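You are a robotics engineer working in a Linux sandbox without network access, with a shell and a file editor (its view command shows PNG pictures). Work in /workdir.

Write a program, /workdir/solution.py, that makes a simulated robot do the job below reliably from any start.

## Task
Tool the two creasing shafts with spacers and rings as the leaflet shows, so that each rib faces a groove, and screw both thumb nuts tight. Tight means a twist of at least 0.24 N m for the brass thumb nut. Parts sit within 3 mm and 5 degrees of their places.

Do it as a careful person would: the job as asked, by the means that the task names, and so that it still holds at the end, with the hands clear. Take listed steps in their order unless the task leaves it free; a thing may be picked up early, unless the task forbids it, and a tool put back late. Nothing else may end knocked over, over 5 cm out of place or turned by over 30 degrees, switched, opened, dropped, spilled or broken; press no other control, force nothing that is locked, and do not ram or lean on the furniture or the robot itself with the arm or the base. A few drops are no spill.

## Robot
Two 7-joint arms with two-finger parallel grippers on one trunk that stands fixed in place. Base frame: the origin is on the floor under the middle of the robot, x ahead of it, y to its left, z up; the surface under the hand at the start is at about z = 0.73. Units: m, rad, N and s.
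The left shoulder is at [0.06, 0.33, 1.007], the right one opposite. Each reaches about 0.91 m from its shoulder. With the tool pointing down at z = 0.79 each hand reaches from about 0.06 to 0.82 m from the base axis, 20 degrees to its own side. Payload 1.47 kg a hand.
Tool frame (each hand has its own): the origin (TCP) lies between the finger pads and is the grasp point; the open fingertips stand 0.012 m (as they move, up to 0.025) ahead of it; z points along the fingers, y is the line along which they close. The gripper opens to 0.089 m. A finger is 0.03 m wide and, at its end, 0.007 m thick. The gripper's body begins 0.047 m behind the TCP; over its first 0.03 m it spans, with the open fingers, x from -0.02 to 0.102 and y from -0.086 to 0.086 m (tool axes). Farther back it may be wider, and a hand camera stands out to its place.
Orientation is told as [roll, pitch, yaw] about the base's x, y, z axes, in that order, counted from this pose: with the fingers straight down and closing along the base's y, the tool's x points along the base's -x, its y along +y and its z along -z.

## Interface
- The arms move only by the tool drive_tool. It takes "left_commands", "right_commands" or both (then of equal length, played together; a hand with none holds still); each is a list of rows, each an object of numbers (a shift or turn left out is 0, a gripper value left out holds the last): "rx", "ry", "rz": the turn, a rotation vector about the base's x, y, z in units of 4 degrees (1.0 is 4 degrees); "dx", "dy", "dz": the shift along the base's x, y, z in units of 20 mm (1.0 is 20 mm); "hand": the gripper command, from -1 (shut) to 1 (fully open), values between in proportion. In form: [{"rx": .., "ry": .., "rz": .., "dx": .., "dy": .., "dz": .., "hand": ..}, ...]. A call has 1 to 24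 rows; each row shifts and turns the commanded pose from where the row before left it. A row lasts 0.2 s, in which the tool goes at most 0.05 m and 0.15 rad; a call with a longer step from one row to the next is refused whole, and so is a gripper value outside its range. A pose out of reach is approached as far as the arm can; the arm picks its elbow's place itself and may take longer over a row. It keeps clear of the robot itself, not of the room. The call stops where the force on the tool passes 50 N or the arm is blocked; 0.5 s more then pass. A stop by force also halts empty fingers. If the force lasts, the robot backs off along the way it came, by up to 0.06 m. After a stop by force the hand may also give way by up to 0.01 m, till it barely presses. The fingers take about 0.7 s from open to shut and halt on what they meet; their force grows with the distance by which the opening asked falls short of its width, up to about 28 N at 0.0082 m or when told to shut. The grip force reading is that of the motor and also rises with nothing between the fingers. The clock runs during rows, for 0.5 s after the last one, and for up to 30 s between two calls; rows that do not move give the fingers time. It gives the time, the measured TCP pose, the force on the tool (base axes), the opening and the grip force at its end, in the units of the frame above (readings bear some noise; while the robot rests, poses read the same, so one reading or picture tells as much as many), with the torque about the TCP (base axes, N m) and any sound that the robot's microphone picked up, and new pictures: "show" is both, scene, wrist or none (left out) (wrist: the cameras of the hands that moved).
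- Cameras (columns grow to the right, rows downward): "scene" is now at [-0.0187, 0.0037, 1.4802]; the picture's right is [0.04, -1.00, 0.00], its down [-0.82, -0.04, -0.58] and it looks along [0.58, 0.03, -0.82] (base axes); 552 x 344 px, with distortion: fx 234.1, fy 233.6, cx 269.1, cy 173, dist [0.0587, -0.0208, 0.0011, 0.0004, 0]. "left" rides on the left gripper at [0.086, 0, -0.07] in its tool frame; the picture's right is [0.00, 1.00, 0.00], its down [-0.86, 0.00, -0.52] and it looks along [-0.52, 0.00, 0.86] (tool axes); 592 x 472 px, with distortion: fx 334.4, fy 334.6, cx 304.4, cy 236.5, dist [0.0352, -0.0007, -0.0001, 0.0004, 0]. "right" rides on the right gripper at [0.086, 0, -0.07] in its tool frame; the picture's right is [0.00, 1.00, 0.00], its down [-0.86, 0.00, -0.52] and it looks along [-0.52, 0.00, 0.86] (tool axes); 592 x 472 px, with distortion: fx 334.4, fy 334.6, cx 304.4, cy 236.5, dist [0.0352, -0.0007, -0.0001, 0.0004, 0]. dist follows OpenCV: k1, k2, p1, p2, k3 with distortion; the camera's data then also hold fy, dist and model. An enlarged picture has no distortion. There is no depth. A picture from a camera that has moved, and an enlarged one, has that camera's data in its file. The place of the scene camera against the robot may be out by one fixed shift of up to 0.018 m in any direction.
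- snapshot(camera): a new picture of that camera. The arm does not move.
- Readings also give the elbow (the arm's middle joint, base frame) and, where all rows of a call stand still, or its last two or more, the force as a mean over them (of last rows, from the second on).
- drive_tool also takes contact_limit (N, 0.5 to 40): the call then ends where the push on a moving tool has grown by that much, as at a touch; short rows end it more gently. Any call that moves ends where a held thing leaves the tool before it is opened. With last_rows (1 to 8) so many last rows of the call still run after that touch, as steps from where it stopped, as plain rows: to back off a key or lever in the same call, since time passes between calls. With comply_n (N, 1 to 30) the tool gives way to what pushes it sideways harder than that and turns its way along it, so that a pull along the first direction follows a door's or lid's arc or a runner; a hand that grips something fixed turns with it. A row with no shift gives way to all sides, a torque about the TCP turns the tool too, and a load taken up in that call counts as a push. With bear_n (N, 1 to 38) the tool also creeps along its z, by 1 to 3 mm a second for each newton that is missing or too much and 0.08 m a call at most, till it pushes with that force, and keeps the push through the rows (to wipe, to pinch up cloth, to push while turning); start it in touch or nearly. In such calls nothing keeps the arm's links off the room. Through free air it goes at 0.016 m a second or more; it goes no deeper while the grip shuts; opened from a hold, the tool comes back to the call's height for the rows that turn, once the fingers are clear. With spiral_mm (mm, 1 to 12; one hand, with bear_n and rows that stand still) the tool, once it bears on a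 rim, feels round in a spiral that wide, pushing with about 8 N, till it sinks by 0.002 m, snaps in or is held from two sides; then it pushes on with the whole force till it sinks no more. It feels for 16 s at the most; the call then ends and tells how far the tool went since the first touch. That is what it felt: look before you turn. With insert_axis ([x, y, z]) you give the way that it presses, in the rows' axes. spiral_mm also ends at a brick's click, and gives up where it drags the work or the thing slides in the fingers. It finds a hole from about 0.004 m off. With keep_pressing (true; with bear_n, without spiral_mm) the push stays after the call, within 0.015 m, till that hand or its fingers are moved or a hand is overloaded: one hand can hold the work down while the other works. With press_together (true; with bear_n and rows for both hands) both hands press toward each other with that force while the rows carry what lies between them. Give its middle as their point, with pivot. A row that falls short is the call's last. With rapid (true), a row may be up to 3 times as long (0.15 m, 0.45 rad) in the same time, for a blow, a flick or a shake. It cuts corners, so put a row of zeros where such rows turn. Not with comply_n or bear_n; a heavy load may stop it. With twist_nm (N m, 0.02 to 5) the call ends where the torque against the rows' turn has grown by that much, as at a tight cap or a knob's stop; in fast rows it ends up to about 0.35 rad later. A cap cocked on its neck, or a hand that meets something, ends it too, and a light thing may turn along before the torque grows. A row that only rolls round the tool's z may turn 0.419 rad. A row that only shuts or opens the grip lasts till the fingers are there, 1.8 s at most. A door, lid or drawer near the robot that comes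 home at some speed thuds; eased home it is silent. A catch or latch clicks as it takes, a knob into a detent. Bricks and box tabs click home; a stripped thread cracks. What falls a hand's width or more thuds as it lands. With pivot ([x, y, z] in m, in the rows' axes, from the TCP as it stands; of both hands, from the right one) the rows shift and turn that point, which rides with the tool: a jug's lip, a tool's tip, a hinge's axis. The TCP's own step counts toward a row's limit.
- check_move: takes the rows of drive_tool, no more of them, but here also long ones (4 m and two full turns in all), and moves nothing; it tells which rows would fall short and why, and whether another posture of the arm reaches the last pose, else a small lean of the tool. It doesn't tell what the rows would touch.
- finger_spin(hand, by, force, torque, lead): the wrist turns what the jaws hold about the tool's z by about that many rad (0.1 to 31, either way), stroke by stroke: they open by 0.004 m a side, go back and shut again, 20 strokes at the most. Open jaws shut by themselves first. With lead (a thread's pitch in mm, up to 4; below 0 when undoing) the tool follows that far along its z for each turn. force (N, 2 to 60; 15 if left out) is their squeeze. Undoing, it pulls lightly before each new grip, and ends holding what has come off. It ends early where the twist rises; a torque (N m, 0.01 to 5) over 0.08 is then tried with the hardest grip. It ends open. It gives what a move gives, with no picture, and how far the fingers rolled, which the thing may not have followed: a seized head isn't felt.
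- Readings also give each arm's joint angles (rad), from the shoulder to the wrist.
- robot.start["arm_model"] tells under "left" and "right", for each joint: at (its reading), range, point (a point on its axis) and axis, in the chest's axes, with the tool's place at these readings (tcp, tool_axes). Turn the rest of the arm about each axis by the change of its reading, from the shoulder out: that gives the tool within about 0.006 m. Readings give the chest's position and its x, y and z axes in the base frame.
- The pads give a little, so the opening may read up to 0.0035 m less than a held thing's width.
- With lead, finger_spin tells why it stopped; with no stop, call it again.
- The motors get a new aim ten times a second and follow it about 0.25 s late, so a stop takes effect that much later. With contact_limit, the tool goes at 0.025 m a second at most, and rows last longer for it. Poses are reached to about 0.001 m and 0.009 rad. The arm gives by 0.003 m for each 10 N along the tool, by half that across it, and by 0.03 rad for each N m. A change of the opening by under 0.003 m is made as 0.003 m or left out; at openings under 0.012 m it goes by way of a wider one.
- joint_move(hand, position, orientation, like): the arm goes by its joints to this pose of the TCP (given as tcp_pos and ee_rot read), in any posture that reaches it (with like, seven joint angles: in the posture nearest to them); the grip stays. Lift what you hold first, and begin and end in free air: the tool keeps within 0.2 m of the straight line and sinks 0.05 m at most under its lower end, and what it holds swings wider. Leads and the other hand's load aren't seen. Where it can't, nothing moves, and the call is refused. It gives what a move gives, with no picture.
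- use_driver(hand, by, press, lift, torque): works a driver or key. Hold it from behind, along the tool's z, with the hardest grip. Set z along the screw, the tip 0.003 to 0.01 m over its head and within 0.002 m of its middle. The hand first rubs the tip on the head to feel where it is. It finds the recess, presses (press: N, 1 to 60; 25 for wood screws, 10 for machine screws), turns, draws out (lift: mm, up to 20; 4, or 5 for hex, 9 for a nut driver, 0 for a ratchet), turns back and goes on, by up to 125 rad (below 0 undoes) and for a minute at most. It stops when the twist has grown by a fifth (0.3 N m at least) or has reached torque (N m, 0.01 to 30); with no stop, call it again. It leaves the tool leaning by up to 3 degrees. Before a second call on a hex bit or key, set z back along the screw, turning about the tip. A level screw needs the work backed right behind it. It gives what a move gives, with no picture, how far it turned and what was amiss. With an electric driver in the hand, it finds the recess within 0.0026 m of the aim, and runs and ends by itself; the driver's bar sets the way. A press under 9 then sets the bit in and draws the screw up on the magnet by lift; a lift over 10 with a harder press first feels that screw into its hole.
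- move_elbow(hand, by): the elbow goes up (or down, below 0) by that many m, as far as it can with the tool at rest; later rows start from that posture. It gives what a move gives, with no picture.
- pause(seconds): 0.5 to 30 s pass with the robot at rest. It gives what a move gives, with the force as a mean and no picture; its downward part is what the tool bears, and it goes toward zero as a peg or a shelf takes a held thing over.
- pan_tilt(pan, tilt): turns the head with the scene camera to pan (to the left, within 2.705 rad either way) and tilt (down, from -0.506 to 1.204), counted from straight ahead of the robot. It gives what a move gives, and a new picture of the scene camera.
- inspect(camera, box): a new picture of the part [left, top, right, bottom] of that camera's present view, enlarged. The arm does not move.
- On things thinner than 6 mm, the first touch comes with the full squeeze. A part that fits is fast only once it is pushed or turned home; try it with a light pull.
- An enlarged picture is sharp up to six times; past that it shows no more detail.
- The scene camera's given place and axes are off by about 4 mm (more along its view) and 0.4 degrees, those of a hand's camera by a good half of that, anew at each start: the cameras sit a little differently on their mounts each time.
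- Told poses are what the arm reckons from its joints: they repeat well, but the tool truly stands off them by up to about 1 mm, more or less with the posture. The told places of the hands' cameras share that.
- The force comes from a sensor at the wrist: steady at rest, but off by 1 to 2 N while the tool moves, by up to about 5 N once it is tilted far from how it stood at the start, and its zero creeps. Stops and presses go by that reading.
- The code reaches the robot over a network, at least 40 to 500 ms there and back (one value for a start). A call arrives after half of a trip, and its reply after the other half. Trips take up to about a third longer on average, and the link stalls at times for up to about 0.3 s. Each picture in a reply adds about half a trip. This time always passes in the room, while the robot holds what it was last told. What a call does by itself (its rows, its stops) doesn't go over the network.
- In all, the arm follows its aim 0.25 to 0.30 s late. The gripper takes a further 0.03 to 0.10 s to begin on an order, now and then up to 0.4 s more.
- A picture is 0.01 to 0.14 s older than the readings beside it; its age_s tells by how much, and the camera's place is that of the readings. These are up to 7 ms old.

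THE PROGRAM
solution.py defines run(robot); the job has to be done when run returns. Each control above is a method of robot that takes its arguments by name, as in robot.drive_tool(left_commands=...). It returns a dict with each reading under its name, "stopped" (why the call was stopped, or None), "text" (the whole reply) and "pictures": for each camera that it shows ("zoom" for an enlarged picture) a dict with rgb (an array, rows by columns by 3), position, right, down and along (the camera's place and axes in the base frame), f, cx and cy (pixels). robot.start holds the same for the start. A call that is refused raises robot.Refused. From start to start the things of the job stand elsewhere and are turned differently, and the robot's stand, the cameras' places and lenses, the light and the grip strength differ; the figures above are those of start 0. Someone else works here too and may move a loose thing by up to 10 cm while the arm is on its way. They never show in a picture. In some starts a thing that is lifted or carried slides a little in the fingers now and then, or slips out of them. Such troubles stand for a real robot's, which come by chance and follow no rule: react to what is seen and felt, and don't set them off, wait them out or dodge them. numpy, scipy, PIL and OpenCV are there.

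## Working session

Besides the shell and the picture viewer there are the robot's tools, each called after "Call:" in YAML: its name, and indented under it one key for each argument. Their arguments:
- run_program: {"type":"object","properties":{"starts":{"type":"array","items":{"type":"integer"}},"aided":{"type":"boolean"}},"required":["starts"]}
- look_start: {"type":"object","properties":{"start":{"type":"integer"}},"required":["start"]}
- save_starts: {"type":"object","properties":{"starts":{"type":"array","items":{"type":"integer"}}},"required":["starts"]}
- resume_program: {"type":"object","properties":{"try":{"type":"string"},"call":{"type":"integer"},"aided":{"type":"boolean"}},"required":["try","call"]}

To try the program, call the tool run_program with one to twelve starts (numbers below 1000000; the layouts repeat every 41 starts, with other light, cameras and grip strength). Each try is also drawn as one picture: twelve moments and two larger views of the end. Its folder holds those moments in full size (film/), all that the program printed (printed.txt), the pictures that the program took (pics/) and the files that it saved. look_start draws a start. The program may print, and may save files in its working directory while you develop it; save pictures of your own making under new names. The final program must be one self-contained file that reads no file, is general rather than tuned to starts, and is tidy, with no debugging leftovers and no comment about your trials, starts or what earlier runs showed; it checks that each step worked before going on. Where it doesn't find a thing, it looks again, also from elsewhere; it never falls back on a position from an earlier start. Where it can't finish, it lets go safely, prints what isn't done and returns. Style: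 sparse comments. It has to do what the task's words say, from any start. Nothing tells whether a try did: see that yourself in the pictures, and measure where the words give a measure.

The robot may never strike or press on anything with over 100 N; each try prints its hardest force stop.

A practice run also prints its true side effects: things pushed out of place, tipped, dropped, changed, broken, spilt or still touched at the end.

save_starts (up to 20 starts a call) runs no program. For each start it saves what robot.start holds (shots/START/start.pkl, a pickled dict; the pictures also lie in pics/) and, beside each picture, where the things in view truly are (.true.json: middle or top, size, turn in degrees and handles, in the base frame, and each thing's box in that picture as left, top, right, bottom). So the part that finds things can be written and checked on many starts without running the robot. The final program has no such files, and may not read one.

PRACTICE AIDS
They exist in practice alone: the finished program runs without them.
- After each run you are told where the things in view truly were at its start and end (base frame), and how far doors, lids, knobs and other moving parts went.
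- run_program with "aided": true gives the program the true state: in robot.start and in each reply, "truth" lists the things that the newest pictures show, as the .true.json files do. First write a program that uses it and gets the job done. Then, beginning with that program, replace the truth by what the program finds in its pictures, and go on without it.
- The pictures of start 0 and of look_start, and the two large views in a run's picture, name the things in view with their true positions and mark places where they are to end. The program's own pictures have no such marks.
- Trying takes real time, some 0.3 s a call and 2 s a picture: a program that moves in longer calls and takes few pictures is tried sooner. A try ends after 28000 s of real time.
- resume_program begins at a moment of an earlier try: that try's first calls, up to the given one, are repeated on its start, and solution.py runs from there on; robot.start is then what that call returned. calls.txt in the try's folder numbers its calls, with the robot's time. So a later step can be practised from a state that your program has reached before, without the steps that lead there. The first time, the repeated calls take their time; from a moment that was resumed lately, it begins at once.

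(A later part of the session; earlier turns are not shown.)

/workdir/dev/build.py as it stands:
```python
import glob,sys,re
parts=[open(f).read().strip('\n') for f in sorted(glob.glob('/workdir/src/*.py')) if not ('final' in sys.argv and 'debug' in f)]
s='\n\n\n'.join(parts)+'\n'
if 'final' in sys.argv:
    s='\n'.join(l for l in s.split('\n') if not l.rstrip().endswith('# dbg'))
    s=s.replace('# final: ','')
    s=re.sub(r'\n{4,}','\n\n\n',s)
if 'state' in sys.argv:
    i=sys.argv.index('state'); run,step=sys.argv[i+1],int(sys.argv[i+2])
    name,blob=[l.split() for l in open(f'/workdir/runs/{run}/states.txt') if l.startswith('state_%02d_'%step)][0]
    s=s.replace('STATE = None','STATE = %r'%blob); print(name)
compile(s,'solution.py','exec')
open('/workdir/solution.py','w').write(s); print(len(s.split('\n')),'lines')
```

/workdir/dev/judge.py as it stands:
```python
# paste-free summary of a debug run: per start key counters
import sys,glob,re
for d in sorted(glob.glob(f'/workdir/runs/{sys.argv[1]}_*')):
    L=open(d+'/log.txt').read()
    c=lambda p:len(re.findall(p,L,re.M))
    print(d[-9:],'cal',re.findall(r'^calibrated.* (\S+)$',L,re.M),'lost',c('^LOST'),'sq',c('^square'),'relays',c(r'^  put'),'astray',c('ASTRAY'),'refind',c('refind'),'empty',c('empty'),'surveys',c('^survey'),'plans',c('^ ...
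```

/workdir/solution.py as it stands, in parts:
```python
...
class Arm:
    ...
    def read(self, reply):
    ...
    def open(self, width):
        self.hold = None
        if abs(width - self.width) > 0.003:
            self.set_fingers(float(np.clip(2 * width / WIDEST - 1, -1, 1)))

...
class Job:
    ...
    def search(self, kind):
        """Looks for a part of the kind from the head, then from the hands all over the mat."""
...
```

Call:
run_program:
  starts: [328,329,336,339,342,348,350,351,352,354,355,367]

```text
start 328: the program ran to its end; ended at 1317 s after 630 calls; force stops 0; side effects: none; picture: runs/038_start328/film.png
truly, at the start (base frame, m): creasing shaft stand middle [0.51, 0.112, 0.813], turned 10.0 degrees; red spacer middle [0.452, 0.298, 0.742], turned 160.0 degrees; rib ring middle [0.324, 0.355, 0.743], turned 140.0 degrees; green spacer middle [0.612, 0.327, 0.751], turned 60.0 degrees; rib ring middle [0.544, 0.224, 0.743], turned -100.0 degrees; blue spacer middle [0.391, 0.237, 0.746], turned -149.0 degrees; rib ring middle [0.411, 0.411, 0.743], turned -166.0 degrees; red spacer middle [0.624, 0.39, 0.742], turned -115.0 degrees; red spacer middle [0.633, -0.109, 0.742], turned 96.0 degrees; groove ring middle [0.578, -0.25, 0.743], turned 103.0 degrees; green spacer middle [0.353, -0.278, 0.751], turned 27.0 degrees; groove ring middle [0.357, -0.142, 0.743], turned -96.0 degrees; blue spacer middle [0.519, -0.313, 0.746], turned 14.0 degrees; groove ring middle [0.679, -0.208, 0.743], turned 28.0 degrees; red spacer middle [0.499, -0.006, 0.742], turned -89.0 degrees; brass thumb nut middle [0.515, 0.311, 0.744], turned 162.0 degrees
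truly, at the end (base frame, m): creasing shaft stand middle [0.51, 0.112, 0.813], turned 10.0 degrees; red spacer middle [0.572, 0.123, 0.762], turned 154.0 degrees; rib ring middle [0.449, 0.101, 0.853], turned 10.0 degrees; green spacer middle [0.45, 0.102, 0.797], turned 54.0 degrees; rib ring middle [0.449, 0.101, 0.775], turned 9.0 degrees; blue spacer middle [0.45, 0.101, 0.836], turned -146.0 degrees; rib ring middle [0.45, 0.102, 0.819], turned 11.0 degrees; red spacer middle [0.449, 0.102, 0.866], turned -113.0 degrees; red spacer middle [0.571, 0.123, 0.866], turned 20.0 degrees; groove ring middle [0.572, 0.123, 0.819], turned 9.0 degrees; green spacer middle [0.571, 0.122, 0.797], turned 21.0 degrees; groove ring middle [0.572, 0.122, 0.775], turned 11.0 degrees; blue spacer middle [0.572, 0.122, 0.836], turned 21.0 degrees; groove ring middle [0.572, 0.123, 0.853], turned 10.0 degrees; red spacer middle [0.449, 0.101, 0.762], turned -88.0 degrees; brass thumb nut middle [0.449, 0.102, 0.879], turned 159.0 degrees
Both shafts are tooled and both nuts are tight.

start 329: the program ran to its end; ended at 1210 s after 636 calls; force stops 0; side effects: none; picture: runs/038_start329/film.png
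truly, at the start (base frame, m): creasing shaft stand middle [0.602, -0.125, 0.813], turned -92.0 degrees; red spacer middle [0.598, 0.179, 0.742], turned 87.0 degrees; rib ring middle [0.548, 0.327, 0.743], turned 11.0 degrees; green spacer middle [0.446, 0.322, 0.751], turned -114.0 degrees; rib ring middle [0.495, 0.159, 0.743], turned 144.0 degrees; blue spacer middle [0.727, 0.217, 0.746], turned 52.0 degrees; rib ring middle [0.66, 0.335, 0.743], turned -12.0 degrees; red spacer middle [0.64, 0.085, 0.742], turned -98.0 degrees; red spacer middle [0.416, -0.285, 0.742], turned -42.0 degrees; groove ring middle [0.449, -0.117, 0.743], turned -114.0 degrees; green spacer middle [0.418, -0.215, 0.751], turned 4.0 degrees; groove ring middle [0.732, -0.378, 0.743], turned 114.0 degrees; blue spacer middle [0.596, -0.434, 0.746], turned -114.0 degrees; groove ring middle [0.494, -0.306, 0.743], turned 161.0 degrees; red spacer middle [0.443, 0.017, 0.742], turned -9.0 degrees; brass thumb nut middle [0.416, 0.235, 0.744], turned -27.0 degrees
truly, at the end (base frame, m): creasing shaft stand middle [0.602, -0.125, 0.813], turned -92.0 degrees; red spacer middle [0.599, -0.187, 0.866], turned 127.0 degrees; rib ring middle [0.604, -0.064, 0.819], turned -90.0 degrees; green spacer middle [0.599, -0.187, 0.797], turned -120.0 degrees; rib ring middle [0.604, -0.063, 0.775], turned -92.0 degrees; blue spacer middle [0.604, -0.064, 0.836], turned 52.0 degrees; rib ring middle [0.604, -0.063, 0.853], turned -91.0 degrees; red spacer middle [0.604, -0.063, 0.866], turned -24.0 degrees; groove ring middle [0.599, -0.188, 0.819], turned -92.0 degrees; green spacer middle [0.604, -0.063, 0.797], turned -2.0 degrees; groove ring middle [0.598, -0.187, 0.853], turned -92.0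 degrees; blue spacer middle [0.599, -0.187, 0.836], turned -115.0 degrees; groove ring middle [0.599, -0.187, 0.775], turned -92.0 degrees; brass thumb nut middle [0.604, -0.063, 0.88], turned -22.0 degrees; brass thumb nut middle [0.599, -0.187, 0.879], turned -6.0 degrees; folded red t-shirt middle [0.581, -0.575, 0.761], turned -89.0 degrees
Both shafts are tooled and both nuts are tight.

start 336: the program ran to its end; ended at 1106 s after 663 calls; force stops 0; side effects: none; picture: runs/038_start336/film.png
truly, at the start (base frame, m): creasing shaft stand middle [0.594, -0.003, 0.813], turned -90.0 degrees; red spacer middle [0.416, 0.132, 0.742], turned -177.0 degrees; rib ring middle [0.533, 0.316, 0.743], turned 68.0 degrees; green spacer middle [0.445, 0.389, 0.751], turned -176.0 degrees; rib ring middle [0.691, 0.179, 0.743], turned -27.0 degrees; blue spacer middle [0.525, 0.249, 0.746], turned -178.0 degrees; rib ring middle [0.608, 0.227, 0.743], turned -164.0 degrees; red spacer middle [0.687, 0.253, 0.742], turned -177.0 degrees; red spacer middle [0.683, -0.187, 0.742], turned 129.0 degrees; groove ring middle [0.736, -0.273, 0.743], turned 19.0 degrees; green spacer middle [0.451, -0.307, 0.751], turned -165.0 degrees; groove ring middle [0.485, 0.111, 0.743], turned -120.0 degrees; blue spacer middle [0.64, -0.373, 0.746], turned -48.0 degrees; groove ring middle [0.577, -0.263, 0.743], turned -130.0 degrees; red spacer middle [0.481, 0.009, 0.742], turned -95.0 degrees; brass thumb nut middle [0.663, 0.348, 0.744], turned -140.0 degrees
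truly, at the end (base frame, m): creasing shaft stand middle [0.594, -0.003, 0.813], turned -90.0 degrees; red spacer middle [0.594, 0.059, 0.866], turned -170.0 degrees; rib ring middle [0.594, 0.059, 0.853], turned -89.0 degrees; green spacer middle [0.595, 0.059, 0.797], turned -176.0 degrees; rib ring middle [0.594, 0.059, 0.775], turned -89.0 degrees; blue spacer middle [0.595, 0.059, 0.836], turned -179.0 degrees; rib ring middle [0.594, 0.059, 0.819], turned -91.0 degrees; red spacer middle [0.593, -0.065, 0.866], turned -136.0 degrees; groove ring middle [0.593, -0.065, 0.853], turned -89.0 degrees; green spacer middle [0.593, -0.065, 0.797], turned -173.0 degrees; groove ring middle [0.594, -0.065, 0.775], turned -90.0 degrees; blue spacer middle [0.594, -0.065, 0.836], turned -68.0 degrees; groove ring middle [0.594, -0.065, 0.819], turned -90.0 degrees; red spacer middle [0.593, 0.059, 0.762], turned -108.0 degrees; brass thumb nut middle [0.593, -0.065, 0.88], turned -134.0 degrees; brass thumb nut middle [0.594, 0.059, 0.88], turned -169.0 degrees
Both shafts are tooled and both nuts are tight.

start 339: the program ran to its end; ended at 1271 s after 617 calls; force stops 0; side effects: none; picture: runs/038_start339/film.png
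truly, at the start (base frame, m): creasing shaft stand middle [0.608, 0.056, 0.813], turned 180.0 degrees; red spacer middle [0.75, 0.292, 0.742], turned 8.0 degrees; rib ring middle [0.486, 0.148, 0.743], turned 174.0 degrees; green spacer middle [0.467, 0.41, 0.751], turned -34.0 degrees; rib ring middle [0.704, 0.354, 0.743], turned -85.0 degrees; blue spacer middle [0.591, 0.204, 0.746], turned 17.0 degrees; rib ring middle [0.424, 0.32, 0.743], turned 176.0 degrees; red spacer middle [0.439, 0.221, 0.742], turned -163.0 degrees; red spacer middle [0.423, -0.08, 0.742], turned 143.0 degrees; groove ring middle [0.729, -0.309, 0.743], turned 69.0 degrees; green spacer middle [0.452, -0.317, 0.751], turned -84.0 degrees; groove ring middle [0.611, -0.193, 0.743], turned 67.0 degrees; blue spacer middle [0.648, -0.344, 0.746], turned -28.0 degrees; groove ring middle [0.684, -0.07, 0.743], turned 115.0 degrees; red spacer middle [0.423, -0.162, 0.742], turned 77.0 degrees; brass thumb nut middle [0.604, 0.383, 0.744], turned 178.0 degrees
truly, at the end (base frame, m): creasing shaft stand middle [0.607, 0.056, 0.813], turned 180.0 degrees; red spacer middle [0.545, 0.056, 0.866], turned 5.0 degrees; rib ring middle [0.67, 0.055, 0.853], turned -180.0 degrees; green spacer middle [0.669, 0.055, 0.797], turned -95.0 degrees; rib ring middle [0.67, 0.055, 0.819], turned -179.0 degrees; blue spacer middle [0.669, 0.056, 0.836], turned -35.0 degrees; rib ring middle [0.669, 0.056, 0.775], turned 178.0 degrees; red spacer middle [0.67, 0.056, 0.762], turned 149.0 degrees; groove ring middle [0.545, 0.056, 0.853], turned 180.0 degrees; green spacer middle [0.545, 0.056, 0.797], turned -83.0 degrees; groove ring middle [0.546, 0.056, 0.819], turned -178.0 degrees; blue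 spacer middle [0.545, 0.056, 0.836], turned -25.0 degrees; groove ring middle [0.546, 0.056, 0.775], turned 178.0 degrees; red spacer middle [0.669, 0.056, 0.866], turned 28.0 degrees; brass thumb nut middle [0.545, 0.056, 0.88], turned -173.0 degrees; brass thumb nut middle [0.669, 0.056, 0.879], turned 123.0 degrees
Both shafts are tooled and both nuts are tight.

start 342: the program ran to its end; ended at 1381 s after 694 calls; force stops 0; side effects: none; picture: runs/038_start342/film.png
truly, at the start (base frame, m): creasing shaft stand middle [0.542, 0.0, 0.813], turned -90.0 degrees; red spacer middle [0.592, 0.301, 0.742], turned -67.0 degrees; rib ring middle [0.442, 0.223, 0.743], turned 57.0 degrees; green spacer middle [0.435, 0.378, 0.751], turned -78.0 degrees; rib ring middle [0.636, 0.145, 0.743], turned -56.0 degrees; blue spacer middle [0.388, 0.304, 0.746], turned 70.0 degrees; rib ring middle [0.624, 0.381, 0.743], turned 60.0 degrees; red spacer middle [0.59, 0.23, 0.742], turned 163.0 degrees; red spacer middle [0.48, -0.189, 0.742], turned 37.0 degrees; groove ring middle [0.414, -0.21, 0.743], turned 169.0 degrees; green spacer middle [0.38, -0.336, 0.751], turned 132.0 degrees; groove ring middle [0.643, -0.01, 0.743], turned 56.0 degrees; blue spacer middle [0.647, -0.356, 0.746], turned -150.0 degrees; groove ring middle [0.656, -0.264, 0.743], turned -178.0 degrees; red spacer middle [0.561, -0.263, 0.742], turned 45.0 degrees; brass thumb nut middle [0.529, 0.189, 0.744], turned -4.0 degrees
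truly, at the end (base frame, m): creasing shaft stand middle [0.542, 0.0, 0.813], turned -90.0 degrees; red spacer middle [0.542, 0.062, 0.866], turned -70.0 degrees; rib ring middle [0.542, 0.062, 0.775], turned -90.0 degrees; green spacer middle [0.542, 0.062, 0.797], turned -70.0 degrees; rib ring middle [0.542, 0.062, 0.819], turned -88.0 degrees; blue spacer middle [0.542, 0.062, 0.836], turned 67.0 degrees; rib ring middle [0.542, 0.062, 0.853], turned -88.0 degrees; red spacer middle [0.542, 0.062, 0.762], turned 9.0 degrees; groove ring middle [0.542, -0.062, 0.775], turned -91.0 degrees; green spacer middle [0.541, -0.062, 0.797], turned 128.0 degrees; groove ring middle [0.542, -0.062, 0.853], turned -90.0 degrees; blue spacer middle [0.542, -0.062, 0.836], turned -69.0 degrees; groove ring middle [0.542, -0.062, 0.819], turned -89.0 degrees; red spacer middle [0.542, -0.062, 0.866], turned 42.0 degrees; brass thumb nut middle [0.542, 0.062, 0.879], turned -22.0 degrees; brass thumb nut middle [0.542, -0.062, 0.879], turned -133.0 degrees
Both shafts are tooled and both nuts are tight.

start 348: the program ran to its end; ended at 1212 s after 725 calls; force stops 0; side effects: none; picture: runs/038_start348/film.png
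truly, at the start (base frame, m): creasing shaft stand middle [0.692, 0.05, 0.813], turned -90.0 degrees; red spacer middle [0.773, 0.415, 0.742], turned -179.0 degrees; rib ring middle [0.514, 0.396, 0.743], turned 39.0 degrees; green spacer middle [0.615, 0.268, 0.751], turned 82.0 degrees; rib ring middle [0.694, 0.3, 0.743], turned -124.0 degrees; blue spacer middle [0.518, 0.303, 0.746], turned -174.0 degrees; rib ring middle [0.575, 0.17, 0.743], turned -100.0 degrees; red spacer middle [0.829, 0.34, 0.742], turned -66.0 degrees; red spacer middle [0.798, -0.047, 0.742], turned -83.0 degrees; groove ring middle [0.689, -0.128, 0.743], turned 4.0 degrees; green spacer middle [0.552, -0.235, 0.751], turned -55.0 degrees; groove ring middle [0.605, 0.098, 0.743], turned -100.0 degrees; blue spacer middle [0.677, -0.29, 0.746], turned -90.0 degrees; groove ring middle [0.857, -0.235, 0.743], turned 47.0 degrees; red spacer middle [0.613, -0.286, 0.742], turned -73.0 degrees; brass thumb nut middle [0.664, 0.4, 0.744], turned -67.0 degrees
truly, at the end (base frame, m): creasing shaft stand middle [0.692, 0.05, 0.813], turned -90.0 degrees; rib ring middle [0.692, 0.112, 0.853], turned -87.0 degrees; green spacer middle [0.692, 0.112, 0.797], turned 146.0 degrees; rib ring middle [0.692, 0.112, 0.819], turned -88.0 degrees; blue spacer middle [0.692, 0.112, 0.836], turned -117.0 degrees; rib ring middle [0.691, 0.112, 0.775], turned -89.0 degrees; red spacer middle [0.692, 0.112, 0.866], turned -68.0 degrees; red spacer middle [0.692, -0.012, 0.866], turned -127.0 degrees; groove ring middle [0.691, -0.012, 0.819], turned -92.0 degrees; green spacer middle [0.691, -0.012, 0.797], turned -51.0 degrees; groove ring middle [0.691, -0.013, 0.775], turned -92.0 degrees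; blue spacer middle [0.692, -0.012, 0.836], turned -91.0 degrees; groove ring middle [0.691, -0.012, 0.853], turned -91.0 degrees; red spacer middle [0.691, -0.012, 0.762], turned -78.0 degrees; brass thumb nut middle [0.692, 0.112, 0.879], turned -66.0 degrees; brass thumb nut middle [0.692, -0.012, 0.879], turned -167.0 degrees
Both shafts are tooled and both nuts are tight.

start 350: the program ran to its end; ended at 1441 s after 705 calls; force stops 0; side effects: none; picture: runs/038_start350/film.png
truly, at the start (base frame, m): creasing shaft stand middle [0.578, -0.029, 0.813], turned -27.0 degrees; red spacer middle [0.697, 0.201, 0.742], turned 81.0 degrees; rib ring middle [0.442, 0.146, 0.743], turned -115.0 degrees; green spacer middle [0.486, 0.239, 0.751], turned -9.0 degrees; rib ring middle [0.683, 0.125, 0.743], turned -146.0 degrees; blue spacer middle [0.71, 0.258, 0.746], turned 92.0 degrees; rib ring middle [0.469, 0.371, 0.743], turned -80.0 degrees; red spacer middle [0.604, 0.186, 0.742], turned -109.0 degrees; red spacer middle [0.594, -0.18, 0.742], turned -54.0 degrees; groove ring middle [0.664, -0.296, 0.743], turned -70.0 degrees; green spacer middle [0.418, -0.278, 0.751], turned 27.0 degrees; groove ring middle [0.492, -0.18, 0.743], turned -35.0 degrees; blue spacer middle [0.66, -0.379, 0.746], turned -118.0 degrees; groove ring middle [0.558, -0.325, 0.743], turned 63.0 degrees; red spacer middle [0.736, -0.257, 0.742], turned -89.0 degrees; brass thumb nut middle [0.581, 0.132, 0.744], turned -87.0 degrees
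truly, at the end (base frame, m): creasing shaft stand middle [0.578, -0.029, 0.813], turned -27.0 degrees; red spacer middle [0.633, -0.057, 0.866], turned 100.0 degrees; rib ring middle [0.523, -0.001, 0.775], turned -25.0 degrees; green spacer middle [0.523, -0.001, 0.797], turned -20.0 degrees; rib ring middle [0.522, -0.001, 0.819], turned -27.0 degrees; blue spacer middle [0.522, -0.001, 0.836], turned 90.0 degrees; rib ring middle [0.523, -0.001, 0.853], turned -28.0 degrees; red spacer middle [0.523, -0.001, 0.866], turned -110.0 degrees; groove ring middle [0.633, -0.057, 0.819], turned -28.0 degrees; green spacer middle [0.633, -0.057, 0.797], turned -99.0 degrees; groove ring middle [0.634, -0.057, 0.775], turned -29.0 degrees; blue spacer middle [0.633, -0.057, 0.836], turned -114.0 degrees; groove ring middle [0.633, -0.057, 0.853], turned -28.0 degrees; brass thumb nut middle [0.633, -0.057, 0.88], turned -79.0 degrees; brass thumb nut middle [0.523, -0.001, 0.879], turned -151.0 degrees; folded red t-shirt middle [0.581, -0.525, 0.761], turned -89.0 degrees
Both shafts are tooled and both nuts are tight.

start 351: the program ran to its end; ended at 1332 s after 668 calls; force stops 0; side effects: none; picture: runs/038_start351/film.png
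truly, at the start (base frame, m): creasing shaft stand middle [0.652, -0.086, 0.813], turned 92.0 degrees; red spacer middle [0.443, 0.209, 0.742], turned -49.0 degrees; rib ring middle [0.497, 0.09, 0.743], turned -35.0 degrees; green spacer middle [0.37, 0.111, 0.751], turned 113.0 degrees; rib ring middle [0.685, 0.287, 0.743], turned -68.0 degrees; blue spacer middle [0.377, 0.252, 0.746], turned 37.0 degrees; rib ring middle [0.576, 0.105, 0.743], turned 7.0 degrees; red spacer middle [0.59, 0.223, 0.742], turned 171.0 degrees; red spacer middle [0.381, -0.209, 0.742], turned -121.0 degrees; groove ring middle [0.439, -0.115, 0.743], turned 65.0 degrees; green spacer middle [0.668, -0.376, 0.751], turned -74.0 degrees; groove ring middle [0.4, -0.33, 0.743], turned 91.0 degrees; blue spacer middle [0.608, -0.424, 0.746], turned 169.0 degrees; groove ring middle [0.453, -0.244, 0.743], turned -96.0 degrees; red spacer middle [0.626, -0.284, 0.742], turned 157.0 degrees; brass thumb nut middle [0.619, 0.296, 0.744], turned 168.0 degrees
truly, at the end (base frame, m): creasing shaft stand middle [0.652, -0.085, 0.813], turned 92.0 degrees; red spacer middle [0.654, -0.148, 0.762], turned -54.0 degrees; rib ring middle [0.654, -0.147, 0.819], turned 95.0 degrees; green spacer middle [0.649, -0.023, 0.797], turned 107.0 degrees; rib ring middle [0.654, -0.147, 0.853], turned 93.0 degrees; blue spacer middle [0.649, -0.023, 0.836], turned 33.0 degrees; rib ring middle [0.654, -0.148, 0.775], turned 94.0 degrees; red spacer middle [0.649, -0.023, 0.866], turned 153.0 degrees; red spacer middle [0.654, -0.147, 0.866], turned -113.0 degrees; groove ring middle [0.65, -0.023, 0.775], turned 90.0 degrees; green spacer middle [0.655, -0.147, 0.797], turned -75.0 degrees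; groove ring middle [0.649, -0.023, 0.819], turned 91.0 degrees; blue spacer middle [0.654, -0.148, 0.836], turned 156.0 degrees; groove ring middle [0.65, -0.023, 0.853], turned 91.0 degrees; brass thumb nut middle [0.649, -0.023, 0.879], turned 112.0 degrees; brass thumb nut middle [0.654, -0.147, 0.879], turned -66.0 degrees
Both shafts are tooled and both nuts are tight.

start 352: the program ran to its end; ended at 1231 s after 641 calls; force stops 0; side effects: none; picture: runs/038_start352/film.png
truly, at the start (base frame, m): creasing shaft stand middle [0.542, -0.1, 0.813], turned -90.0 degrees; red spacer middle [0.589, 0.055, 0.742], turned 13.0 degrees; rib ring middle [0.387, 0.05, 0.743], turned -7.0 degrees; green spacer middle [0.361, 0.149, 0.751], turned 76.0 degrees; rib ring middle [0.551, 0.286, 0.743], turned -110.0 degrees; blue spacer middle [0.466, 0.263, 0.746], turned 2.0 degrees; rib ring middle [0.678, 0.207, 0.743], turned -5.0 degrees; red spacer middle [0.647, 0.113, 0.742], turned 69.0 degrees; red spacer middle [0.431, -0.331, 0.742], turned 118.0 degrees; groove ring middle [0.406, -0.418, 0.743], turned -149.0 degrees; green spacer middle [0.364, -0.282, 0.751], turned -48.0 degrees; groove ring middle [0.633, -0.051, 0.743], turned -76.0 degrees; blue spacer middle [0.498, -0.465, 0.746], turned 73.0 degrees; groove ring middle [0.59, -0.399, 0.743], turned 7.0 degrees; red spacer middle [0.41, -0.13, 0.742], turned 55.0 degrees; brass thumb nut middle [0.41, 0.271, 0.744], turned 27.0 degrees
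truly, at the end (base frame, m): creasing shaft stand middle [0.542, -0.1, 0.813], turned -90.0 degrees; red spacer middle [0.542, -0.161, 0.762], turned 30.0 degrees; rib ring middle [0.542, -0.038, 0.775], turned -91.0 degrees; green spacer middle [0.542, -0.038, 0.797], turned 79.0 degrees; rib ring middle [0.542, -0.038, 0.853], turned -90.0 degrees; blue spacer middle [0.542, -0.038, 0.836], turned -1.0 degrees; rib ring middle [0.542, -0.038, 0.819], turned -89.0 degrees; red spacer middle [0.542, -0.037, 0.866], turned 67.0 degrees; red spacer middle [0.542, -0.162, 0.866], turned 111.0 degrees; groove ring middle [0.542, -0.161, 0.853], turned -90.0 degrees; green spacer middle [0.542, -0.162, 0.797], turned -56.0 degrees; groove ring middle [0.542, -0.162, 0.775], turned -87.0 degrees; blue spacer middle [0.543, -0.161, 0.836], turned 66.0 degrees; groove ring middle [0.542, -0.161, 0.819], turned -89.0 degrees; brass thumb nut middle [0.542, -0.038, 0.879], turned 25.0 degrees; brass thumb nut middle [0.542, -0.162, 0.879], turned 116.0 degrees
Both shafts are tooled and both nuts are tight.

start 354: the program ran to its end; ended at 1422 s after 707 calls; force stops 0; side effects: none; picture: runs/038_start354/film.png
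truly, at the start (base frame, m): creasing shaft stand middle [0.594, 0.018, 0.813], turned 176.0 degrees; red spacer middle [0.486, 0.215, 0.742], turned 93.0 degrees; rib ring middle [0.568, 0.163, 0.743], turned -14.0 degrees; green spacer middle [0.689, 0.315, 0.751], turned 157.0 degrees; rib ring middle [0.705, 0.12, 0.743], turned -171.0 degrees; blue spacer middle [0.642, 0.173, 0.746], turned 152.0 degrees; rib ring middle [0.609, 0.349, 0.743], turned 153.0 degrees; red spacer middle [0.525, 0.276, 0.742], turned -159.0 degrees; red spacer middle [0.482, -0.303, 0.742], turned -131.0 degrees; groove ring middle [0.764, -0.055, 0.743], turned -115.0 degrees; green spacer middle [0.481, -0.128, 0.751], turned 7.0 degrees; groove ring middle [0.64, -0.08, 0.743], turned -170.0 degrees; blue spacer middle [0.627, -0.39, 0.746], turned -90.0 degrees; groove ring middle [0.719, -0.356, 0.743], turned 123.0 degrees; red spacer middle [0.668, -0.266, 0.742], turned 1.0 degrees; brass thumb nut middle [0.774, 0.27, 0.744], turned 125.0 degrees
truly, at the end (base frame, m): creasing shaft stand middle [0.594, 0.018, 0.813], turned 176.0 degrees; rib ring middle [0.656, 0.013, 0.853], turned 177.0 degrees; green spacer middle [0.532, 0.023, 0.797], turned 163.0 degrees; rib ring middle [0.656, 0.014, 0.775], turned 176.0 degrees; blue spacer middle [0.656, 0.014, 0.836], turned 94.0 degrees; rib ring middle [0.656, 0.014, 0.819], turned 176.0 degrees; red spacer middle [0.532, 0.023, 0.866], turned -132.0 degrees; groove ring middle [0.532, 0.022, 0.853], turned 177.0 degrees; green spacer middle [0.656, 0.013, 0.797], turned -59.0 degrees; groove ring middle [0.533, 0.022, 0.775], turned 175.0 degrees; blue spacer middle [0.532, 0.022, 0.836], turned -91.0 degrees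; groove ring middle [0.532, 0.022, 0.819], turned 176.0 degrees; red spacer middle [0.656, 0.014, 0.866], turned 46.0 degrees; brass thumb nut middle [0.656, 0.014, 0.879], turned 97.0 degrees; brass thumb nut middle [0.532, 0.022, 0.879], turned -127.0 degrees
Both shafts are tooled and both nuts are tight.

start 355: the program ran to its end; ended at 1142 s after 674 calls; force stops 0; side effects: none; picture: runs/038_start355/film.png
truly, at the start (base frame, m): creasing shaft stand middle [0.639, 0.003, 0.813], turned -89.0 degrees; red spacer middle [0.761, 0.293, 0.742], turned -127.0 degrees; rib ring middle [0.48, 0.269, 0.743], turned 71.0 degrees; green spacer middle [0.544, 0.302, 0.751], turned -8.0 degrees; rib ring middle [0.612, 0.249, 0.743], turned -158.0 degrees; blue spacer middle [0.655, 0.169, 0.746], turned 57.0 degrees; rib ring middle [0.556, 0.167, 0.743], turned 163.0 degrees; red spacer middle [0.741, 0.181, 0.742], turned -6.0 degrees; red spacer middle [0.743, 0.053, 0.742], turned 50.0 degrees; groove ring middle [0.526, -0.007, 0.743], turned -134.0 degrees; green spacer middle [0.559, -0.17, 0.751], turned -133.0 degrees; groove ring middle [0.482, -0.175, 0.743], turned 129.0 degrees; blue spacer middle [0.535, -0.346, 0.746], turned 179.0 degrees; groove ring middle [0.7, -0.28, 0.743], turned 69.0 degrees; red spacer middle [0.549, -0.105, 0.742], turned 163.0 degrees; brass thumb nut middle [0.462, 0.332, 0.744], turned 177.0 degrees
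truly, at the end (base frame, m): creasing shaft stand middle [0.639, 0.003, 0.813], turned -89.0 degrees; red spacer middle [0.638, 0.065, 0.866], turned -125.0 degrees; rib ring middle [0.638, 0.065, 0.853], turned -87.0 degrees; green spacer middle [0.638, 0.064, 0.797], turned -5.0 degrees; rib ring middle [0.638, 0.064, 0.775], turned -89.0 degrees; blue spacer middle [0.637, 0.065, 0.836], turned 56.0 degrees; rib ring middle [0.638, 0.065, 0.819], turned -87.0 degrees; red spacer middle [0.64, -0.059, 0.762], turned 22.0 degrees; red spacer middle [0.64, -0.059, 0.866], turned 45.0 degrees; groove ring middle [0.64, -0.059, 0.775], turned -89.0 degrees; green spacer middle [0.64, -0.06, 0.797], turned -132.0 degrees; groove ring middle [0.64, -0.06, 0.819], turned -89.0 degrees; blue spacer middle [0.641, -0.059, 0.836], turned 177.0 degrees; groove ring middle [0.64, -0.059, 0.853], turned -90.0 degrees; red spacer middle [0.638, 0.065, 0.762], turned 171.0 degrees; brass thumb nut middle [0.64, -0.059, 0.879], turned 139.0 degrees
Both shafts are tooled and both nuts are tight.

start 367: the program ran to its end; ended at 1252 s after 698 calls; force stops 0; side effects: none; picture: runs/038_start367/film.png
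truly, at the start (base frame, m): creasing shaft stand middle [0.681, 0.114, 0.813], turned 137.0 degrees; red spacer middle [0.777, 0.399, 0.742], turned 53.0 degrees; rib ring middle [0.495, 0.23, 0.743], turned 15.0 degrees; green spacer middle [0.563, 0.366, 0.751], turned -138.0 degrees; rib ring middle [0.693, 0.318, 0.743], turned -78.0 degrees; blue spacer middle [0.613, 0.281, 0.746], turned -87.0 degrees; rib ring middle [0.595, 0.464, 0.743], turned 12.0 degrees; red spacer middle [0.459, 0.391, 0.742], turned -101.0 degrees; red spacer middle [0.604, -0.044, 0.742], turned 39.0 degrees; groove ring middle [0.717, -0.15, 0.743], turned -114.0 degrees; green spacer middle [0.768, -0.047, 0.751], turned -88.0 degrees; groove ring middle [0.478, -0.188, 0.743], turned -115.0 degrees; blue spacer middle [0.606, -0.249, 0.746], turned -175.0 degrees; groove ring middle [0.468, -0.05, 0.743], turned -88.0 degrees; red spacer middle [0.791, -0.174, 0.742], turned 148.0 degrees; brass thumb nut middle [0.708, 0.441, 0.744], turned 120.0 degrees
truly, at the end (base frame, m): creasing shaft stand middle [0.681, 0.114, 0.813], turned 137.0 degrees; red spacer middle [0.726, 0.071, 0.866], turned 18.0 degrees; rib ring middle [0.726, 0.071, 0.775], turned 137.0 degrees; green spacer middle [0.726, 0.071, 0.797], turned -156.0 degrees; rib ring middle [0.726, 0.071, 0.819], turned 139.0 degrees; blue spacer middle [0.727, 0.072, 0.836], turned -91.0 degrees; rib ring middle [0.726, 0.071, 0.853], turned 138.0 degrees; red spacer middle [0.726, 0.072, 0.762], turned 8.0 degrees; groove ring middle [0.636, 0.156, 0.853], turned 137.0 degrees; green spacer middle [0.636, 0.156, 0.797], turned -83.0 degrees; groove ring middle [0.636, 0.156, 0.819], turned 137.0 degrees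; blue spacer middle [0.636, 0.156, 0.836], turned -176.0 degrees; groove ring middle [0.636, 0.156, 0.775], turned 137.0 degrees; red spacer middle [0.636, 0.156, 0.866], turned 144.0 degrees; brass thumb nut middle [0.636, 0.156, 0.879], turned 103.0 degrees; brass thumb nut middle [0.726, 0.071, 0.879], turned -67.0 degrees
Both shafts are tooled and both nuts are tight.
```

```bash
cd /workdir; rm -rf dev/src_v7; cp -r src dev/src_v7; python3 dev/judge.py 038; cat dev/nuts.sh; bash dev/nuts.sh 038 | cut -c1-220 | head -60
```

```text
_start328 cal ['0.83', '0.93'] lost 0 sq 2 relays 0 astray 0 refind 0 empty 0 surveys 1 plans 32 sights 16 stops50 0 seatlow []
_start329 cal ['0.92', '0.78'] lost 0 sq 2 relays 0 astray 0 refind 0 empty 1 surveys 1 plans 33 sights 16 stops50 0 seatlow []
_start336 cal ['0.87', '0.9'] lost 3 sq 1 relays 0 astray 0 refind 0 empty 0 surveys 1 plans 38 sights 16 stops50 0 seatlow []
_start339 cal ['0.86', '0.94'] lost 0 sq 0 relays 0 astray 0 refind 0 empty 0 surveys 1 plans 32 sights 16 stops50 0 seatlow []
_start342 cal ['0.94', '0.92'] lost 1 sq 2 relays 1 astray 0 refind 0 empty 0 surveys 1 plans 36 sights 16 stops50 0 seatlow []
_start348 cal ['0.93', '0.88'] lost 0 sq 0 relays 2 astray 0 refind 0 empty 0 surveys 1 plans 37 sights 17 stops50 0 seatlow []
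_start350 cal ['0.9', '0.89'] lost 3 sq 2 relays 1 astray 0 refind 0 empty 0 surveys 1 plans 39 sights 16 stops50 0 seatlow []
_start351 cal ['0.9', '0.89'] lost 2 sq 1 relays 0 astray 0 refind 0 empty 0 surveys 1 plans 36 sights 17 stops50 0 seatlow []
_start352 cal ['0.88', '0.94'] lost 0 sq 2 relays 0 astray 0 refind 0 empty 0 surveys 1 plans 32 sights 16 stops50 0 seatlow []
_start354 cal ['0.85', '0.92'] lost 3 sq 2 relays 0 astray 0 refind 0 empty 0 surveys 1 plans 38 sights 16 stops50 0 seatlow []
_start355 cal ['0.88', '0.9'] lost 2 sq 1 relays 0 astray 0 refind 0 empty 0 surveys 1 plans 36 sights 17 stops50 0 seatlow []
_start367 cal ['0.92', '0.87'] lost 0 sq 2 relays 0 astray 0 refind 0 empty 1 surveys 1 plans 33 sights 16 stops50 0 seatlow []
for d in runs/$1_*; do echo "== $d  LOST $(grep -c LOST $d/log.txt) square $(grep -c '^square' $d/log.txt) releases $(grep -E '^plan' $d/log.txt | grep -vc 'release None') astray $(grep -c ASTRAY $d/log.txt) refind $(grep -c refind $d/log.txt) empty $(grep -c empty $d/log.txt) surveys $(grep -c ^survey $d/log.txt)"; grep -E "tighten|turned|strokes|grip " $d/log.txt | awk '/strokes/{next} /tighten/{printf "%s ", $2; t=1; next} /grip/{g=$NF; next} /turned/{ if(t){print "| w=" g, $0; t=0} }' ; grep PROOF $d/log.txt; done
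== runs/038_start328  LOST 0 square 2 releases 0 astray 0 refind 0 empty 0 surveys 1
0.119 0.349 0.469 | w=0.0348   turned 38.03 0.0 0.469 [0.1 0.  0.2] 1035.7
0.19 0.38 | w=0.0348   turned 37.87 0.0 0.38 [-0.5  0.  -0.1] 1260.9
0.171 0.321 0.411 | w=0.0351   turned 0.05 0.0 0.411 [-2.9 -0.5  0.9] 1284.1
0.29 0.45 | w=0.0351   turned 0.02 0.0 0.45 [-0.1 -0.4  0. ] 1304.7
== runs/038_start329  LOST 0 square 2 releases 0 astray 0 refind 0 empty 1 surveys 1
0.219 0.349 0.409 | w=0.0348   turned 37.69 0.0 0.409 [-0.2 -0.6  0.3] 959.0
0.19 0.4 | w=0.0348   turned 37.68 0.0 0.4 [ 0.1 -0.3  0. ] 1163.7
0.08 0.27 0.43 | w=0.0352   turned 0.06 0.0 0.43 [ 0.6  0.2 -0.5] 1183.6
0.38 | w=0.0352   turned 0.01 0.0 0.38 [1.4 0.3 0.1] 1201.4
== runs/038_start336  LOST 3 square 1 releases 0 astray 0 refind 0 empty 0 surveys 1
0.161 0.409 | w=0.0349   turned 37.64 0.0 0.409 [ 1.3 -1.   0.3] 870.2
0.171 0.381 | w=0.0349   turned 37.44 0.0 0.381 [-1.2 -0.5  0.7] 1066.5
0.09 0.41 | w=0.0349   turned 0.04 0.0 0.41 [-0.4 -0.6  0.4] 1083.0
0.32 0.409 | w=0.0349   turned 0.01 0.0 0.409 [ 1.3  3.  -0.5] 1098.0
== runs/038_start339  LOST 0 square 0 releases 0 astray 0 refind 0 empty 0 surveys 1
0.301 0.351 | w=0.0348   turned 37.44 0.0 0.351 [ 0.6 -0.8  0.1] 948.7
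0.259 0.201 0.05 0.0 0.02 0.02 -0.011 0.019 0.03 0.009 0.019 0.029 0.049 0.05 0.06 0.061 0.049 0.109 0.14 0.179 0.47 | w=0.0348   turned 38.1 0.0 0.47 [-0.2  0.1  0.1] 1217.2
0.079 0.389 | w=0.0348   turned 0.05 0.0 0.389 [ 1.3 -0.3 -0.2] 1239.4
0.33 0.51 | w=0.0348   turned 0.01 0.0 0.51 [-0.9 -0.2  1.3] 1259.4
== runs/038_start342  LOST 1 square 2 releases 2 astray 0 refind 0 empty 0 surveys 1
0.181 0.249 0.189 0.079 0.05 0.061 0.031 0.021 0.059 0.051 0.06 0.07 0.091 0.09 0.119 0.131 0.131 0.131 0.081 0.131 0.091 0.21 0.34 0.36 | w=0.0348   turned 38.45 0.0 0.36 [-0.2  0.  -0.1] 1104.9
0.16 0.38 | w=0.0348   turned 38.05 0.0 0.38 [-0.4 -0.5  0.2] 1328.3
0.241 0.341 0.381 | w=0.0348   turned 0.04 0.0 0.381 [-0.3 -3.7  0.6] 1351.7
0.24 0.42 | w=0.0348   turned 0.02 0.0 0.42 [-0.6 -3.6  0.3] 1371.2
== runs/038_start348  LOST 0 square 0 releases 1 astray 0 refind 0 empty 0 surveys 1
0.05 -0.06 0.031 -0.001 0.029 0.008 -0.011 -0.02 -0.002 0.019 0.04 0.049 0.05 0.019 0.008 0.08 0.09 0.2 0.26 0.34 0.449 | w=0.0349   turned 37.94 0.0 0.449 [-1.2 -1.5  0.4] 966.0
0.19 0.5 | w=0.0349   turned 37.67 0.0 0.5 [-1.7  0.3  1.1] 1169.3
0.15 0.321 0.501 | w=0.0349   turned 0.05 0.0 0.501 [ 0.7 -0.7  0.4] 1185.7
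0.4 | w=0.0349   turned 0.0 0.0 0.4 [-0.4  0.5  0.3] 1204.0
== runs/038_start350  LOST 3 square 2 releases 2 astray 0 refind 0 empty 0 surveys 1
0.18 0.401 | w=0.0348   turned 37.59 0.0 0.401 [-1.   0.2  0.3] 1123.2
0.181 0.211 0.191 0.059 0.04 0.05 0.07 0.069 0.03 0.05 0.09 0.04 0.129 0.13 0.12 0.021 0.031 0.157 0.137 0.147 0.177 0.188 0.178 0.378 | w=0.0348   turned 38.67 0.0 0.378 [-2.7 -1.2  0.4] 1388.2
0.14 0.339 0.489 | w=0.0348   turned 0.04 0.0 0.489 [-1.  -3.1  0.6] 1410.2
0.339 0.39 | w=0.0348   turned 0.02 0.0 0.39 [ 0.1 -0.2  0.3] 1431.0
== runs/038_start351  LOST 2 square 1 releases 0 astray 0 refind 0 empty 0 surveys 1
0.179 0.2 0.109 0.05 0.05 0.049 0.02 0.06 0.06 0.06 0.07 0.07 0.1 0.099 0.099 0.119 0.089 0.129 0.069 0.149 0.119 0.269 0.259 0.309 0.319 0.419 | w=0.0348   turned 38.68 0.0 0.419 [ 0.3 -0.5 -0.8] 1039.7
0.129 0.26 0.489 | w=0.0348   turned 37.78 0.0 0.489 [-1.4 -0.8  1. ] 1276.2
0.19 0.32 0.32 0.37 | w=0.0352   turned 0.05 0.0 0.37 [ 1.   0.3 -0.2] 1299.6
0.34 0.46 | w=0.0352   turned 0.02 0.0 0.46 [ 0.1 -0.6  0.2] 1321.9
== runs/038_start352  LOST 0 square 2 releases 0 astray 0 refind 0 empty 0 surveys 1
0.19 0.09 0.041 -0.001 0.01 0.031 0.01 0.009 0.029 0.01 -0.0 0.05 0.04 0.02 0.06 0.08 0.08 0.091 0.191 0.261 0.45 | w=0.0349   turned 38.12 0.0 0.45 [ 0.3 -0.1  0. ] 964.9
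0.211 0.398 | w=0.0349   turned 37.64 0.0 0.398 [-0.8 -1.5  1.7] 1184.4
0.191 0.421 | w=0.0349   turned 0.03 0.0 0.421 [-1.2 -3.2  0.4] 1203.8
0.199 0.509 | w=0.0349   turned 0.02 0.0 0.509 [-2.7 -1.4  0.7] 1222.7
== runs/038_start354  LOST 3 square 2 releases 0 astray 0 refind 0 empty 0 surveys 1
0.18 0.07 0.04 -0.0 0.03 0.02 0.04 0.01 0.03 0.03 0.04 0.04 0.04 0.06 0.05 0.03 0.1 0.05 0.18 0.41 | w=0.0348   turned 38.11 0.0 0.41 [ 0.4  0.2 -0.2] 1111.8
0.16 0.21 0.09 0.02 0.04 0.03 0.03 -0.01 0.04 0.04 0.04 0.07 0.03 0.07 0.02 0.07 0.11 0.11 0.17 0.27 0.27 0.47 | w=0.0348   turned 38.17 0.0 0.47 [-1.2  0.3  0.8] 1371.4
0.2 0.44 | w=0.0348   turned 0.02 0.0 0.44 [-0.1 -0.4  0.2] 1391.1
0.43 | w=0.0348   turned 0.01 0.0 0.43 [ 0.5 -0.8  0. ] 1412.0
== runs/038_start355  LOST 2 square 1 releases 0 astray 0 refind 0 empty 0 surveys 1
0.19 0.14 0.05 0.04 0.05 0.03 0.04 0.05 0.05 0.01 0.03 0.08 0.07 0.08 0.09 0.1 0.11 0.12 0.13 0.16 0.27 0.34 0.39 | w=0.0347   turned 38.34 0.0 0.39 [ 0.  -0.5 -0.6] 886.5
0.211 0.35 | w=0.0347   turned 37.61 0.0 0.35 [-1.4  0.5  0.5] 1090.4
0.229 0.309 0.358 | w=0.0354   turned 0.04 0.0 0.358 [ 2.   2.8 -0.1] 1112.3
0.42 | w=0.0347   turned 0.01 0.0 0.42 [-0.6  0.   0.5] 1133.8
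== runs/038_start367  LOST 0 square 2 releases 0 astray 0 refind 0 empty 1 surveys 1
0.239 0.4 | w=0.0348   turned 38.03 0.0 0.4 [ 0.  -0.8  0.5] 932.2
0.12 0.041 0.081 0.051 0.08 0.021 0.081 0.07 0.081 | w=0.0348   turned 37.69 0.0 0.081 [-0.7 -0.2  0.5] 1198.7
0.162 0.48 | w=0.0348   turned 38.09 0.0 0.48 [-0.9 -0.3  1.1] 1209.2
0.12 0.39 | w=0.0348   turned 0.04 0.0 0.39 [-0.2 -0.2  2.2] 1226.3
```

```bash
cd /workdir; python3 dev/build.py final; cat > dev/lint.py <<'E'
import ast,re,collections
src=open('/workdir/solution.py').read(); t=ast.parse(src)
loads=collections.Counter(n.id for n in ast.walk(t) if isinstance(n,ast.Name) and isinstance(n.ctx,ast.Load))
attrs=collections.Counter(n.attr for n in ast.walk(t) if isinstance(n,ast.Attribute) and isinstance(n.ctx,ast.Load))
for n in t.body:
    names=[]
    if isinstance(n,(ast.FunctionDef,ast.ClassDef)): names=[n.name]
    if isinstance(n,ast.Assign): names=[m.id for m in ast.walk(n) if isinstance(m,ast.Name) and isinstance(m.ctx,ast.Store)]
    if isinstance(n,(ast.Import,ast.ImportFrom)): names=[a.asname or a.name for a in n.names]
    for m in names:
        if not loads[m] and m!='run': print('unused global',m)
    if isinstance(n,ast.ClassDef):
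        for f in n.body:
            if isinstance(f,ast.FunctionDef) and not f.name.startswith('__') and not attrs[f.name]: print('unused method',n.name,f.name)
for n in ast.walk(t):
    if isinstance(n,ast.Attribute) and isinstance(n.ctx,ast.Store) and not attrs[n.attr]: print('unused attr',n.attr,n.lineno)
    if isinstance(n,ast.FunctionDef):
        L={m.id for m in ast.walk(n) if isinstance(m,ast.Name) and isinstance(m.ctx,ast.Load)}
        S={m.id for m in ast.walk(n) if isinstance(m,ast.Name) and isinstance(m.ctx,ast.Store)}|{a.arg for a in n.args.args}
        for m in S-L-{'_','self'}: print('unused local',n.name,m)
import builtins,symtable
def walk(s):
    for y in s.get_symbols():
        if y.is_global() and y.is_referenced() and y.get_name() not in G and not hasattr(builtins,y.get_name()): print('undefined',s.get_name(),y.get_name())
    for c in s.get_children(): walk(c)
top=symtable.symtable(src,'s','exec'); G={y.get_name() for y in top.get_symbols() if y.is_assigned() or y.is_imported() or y.is_namespace()}; walk(top)
for i,l in enumerate(src.split('\n'),1):
    if re.search(r'dbg|log\(|open\("|pickle|truth|trial|start \d|run \d',l): print(i,l.strip()[:110])
    if len(l)>125: print(i,len(l))
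E
python3 dev/lint.py; head -12 solution.py; grep -n "^\s*#" solution.py; grep -c '"""' solution.py
```

```text
1869 lines
unused method View on_level
unused local sheet_shape eye
229 logs = np.log(rgb + 4.0)
480 signal = np.median(chroma(rgb)[..., 0] if kind is RIB else np.log(rgb.mean(2) + 20), axis=1)
545 alike = ramp(np.linalg.norm(np.log((edge + 10) / (around + 10)), axis=-1), 0.7, 0.35)
558 trials = []
562 trials.append((scores.max(), Pose(shifts[scores.argmax()]) * pose))
563 trials.sort(key=lambda trial: -trial[0])
564 part = max((settled(view, cast, kind, pose, 0.002, 0.1) for _, pose in trials[:4]), key=lambda p: p.merit)
663 bright = np.log(view.soft.min(axis=2) + 10)
1481 129
1809 126
import contextlib
import itertools

import cv2
import numpy as np
from scipy.spatial.transform import Rotation


def unit(v):
    return v / np.linalg.norm(v, axis=-1, keepdims=True)


114:# An outline is an array of rows [x, y, z, tangent x, y, z] in its thing's own frame.
284:# The stand's frame lies in the middle of its plate's top; the flats face its -y.
359:# A part's frame lies in the middle of its top face; a ring's mark and flat face its -y.
360:# Only the nut has an underside of its own, a hub.
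648:# The leaflet's frame lies in the middle of its lower edge; it leans back along its x.
734:    # The first edges are those of each picture's own fit, the later ones those of the joint fit.
997:# To the pads a ring is eight-sided: a grip between a corner and a side lets it snap round.
1358:# The leaflet's steps; None stands for the ring that belongs on the shaft.
1362:# A nut's thread takes at MOUTH below the shaft's tip; it sinks by LEAD a radian and is down after about RUN radians.
1365:# The twist that is aimed at, and the least reading that is sure to be over 0.24 N m.
1818:            # The pads bear most on the nut's flat sides; once they have found two, they keep to sides.
1841:        # A stack can settle under its nut, so the nuts are tried in turn until they hardly go on.
96
```

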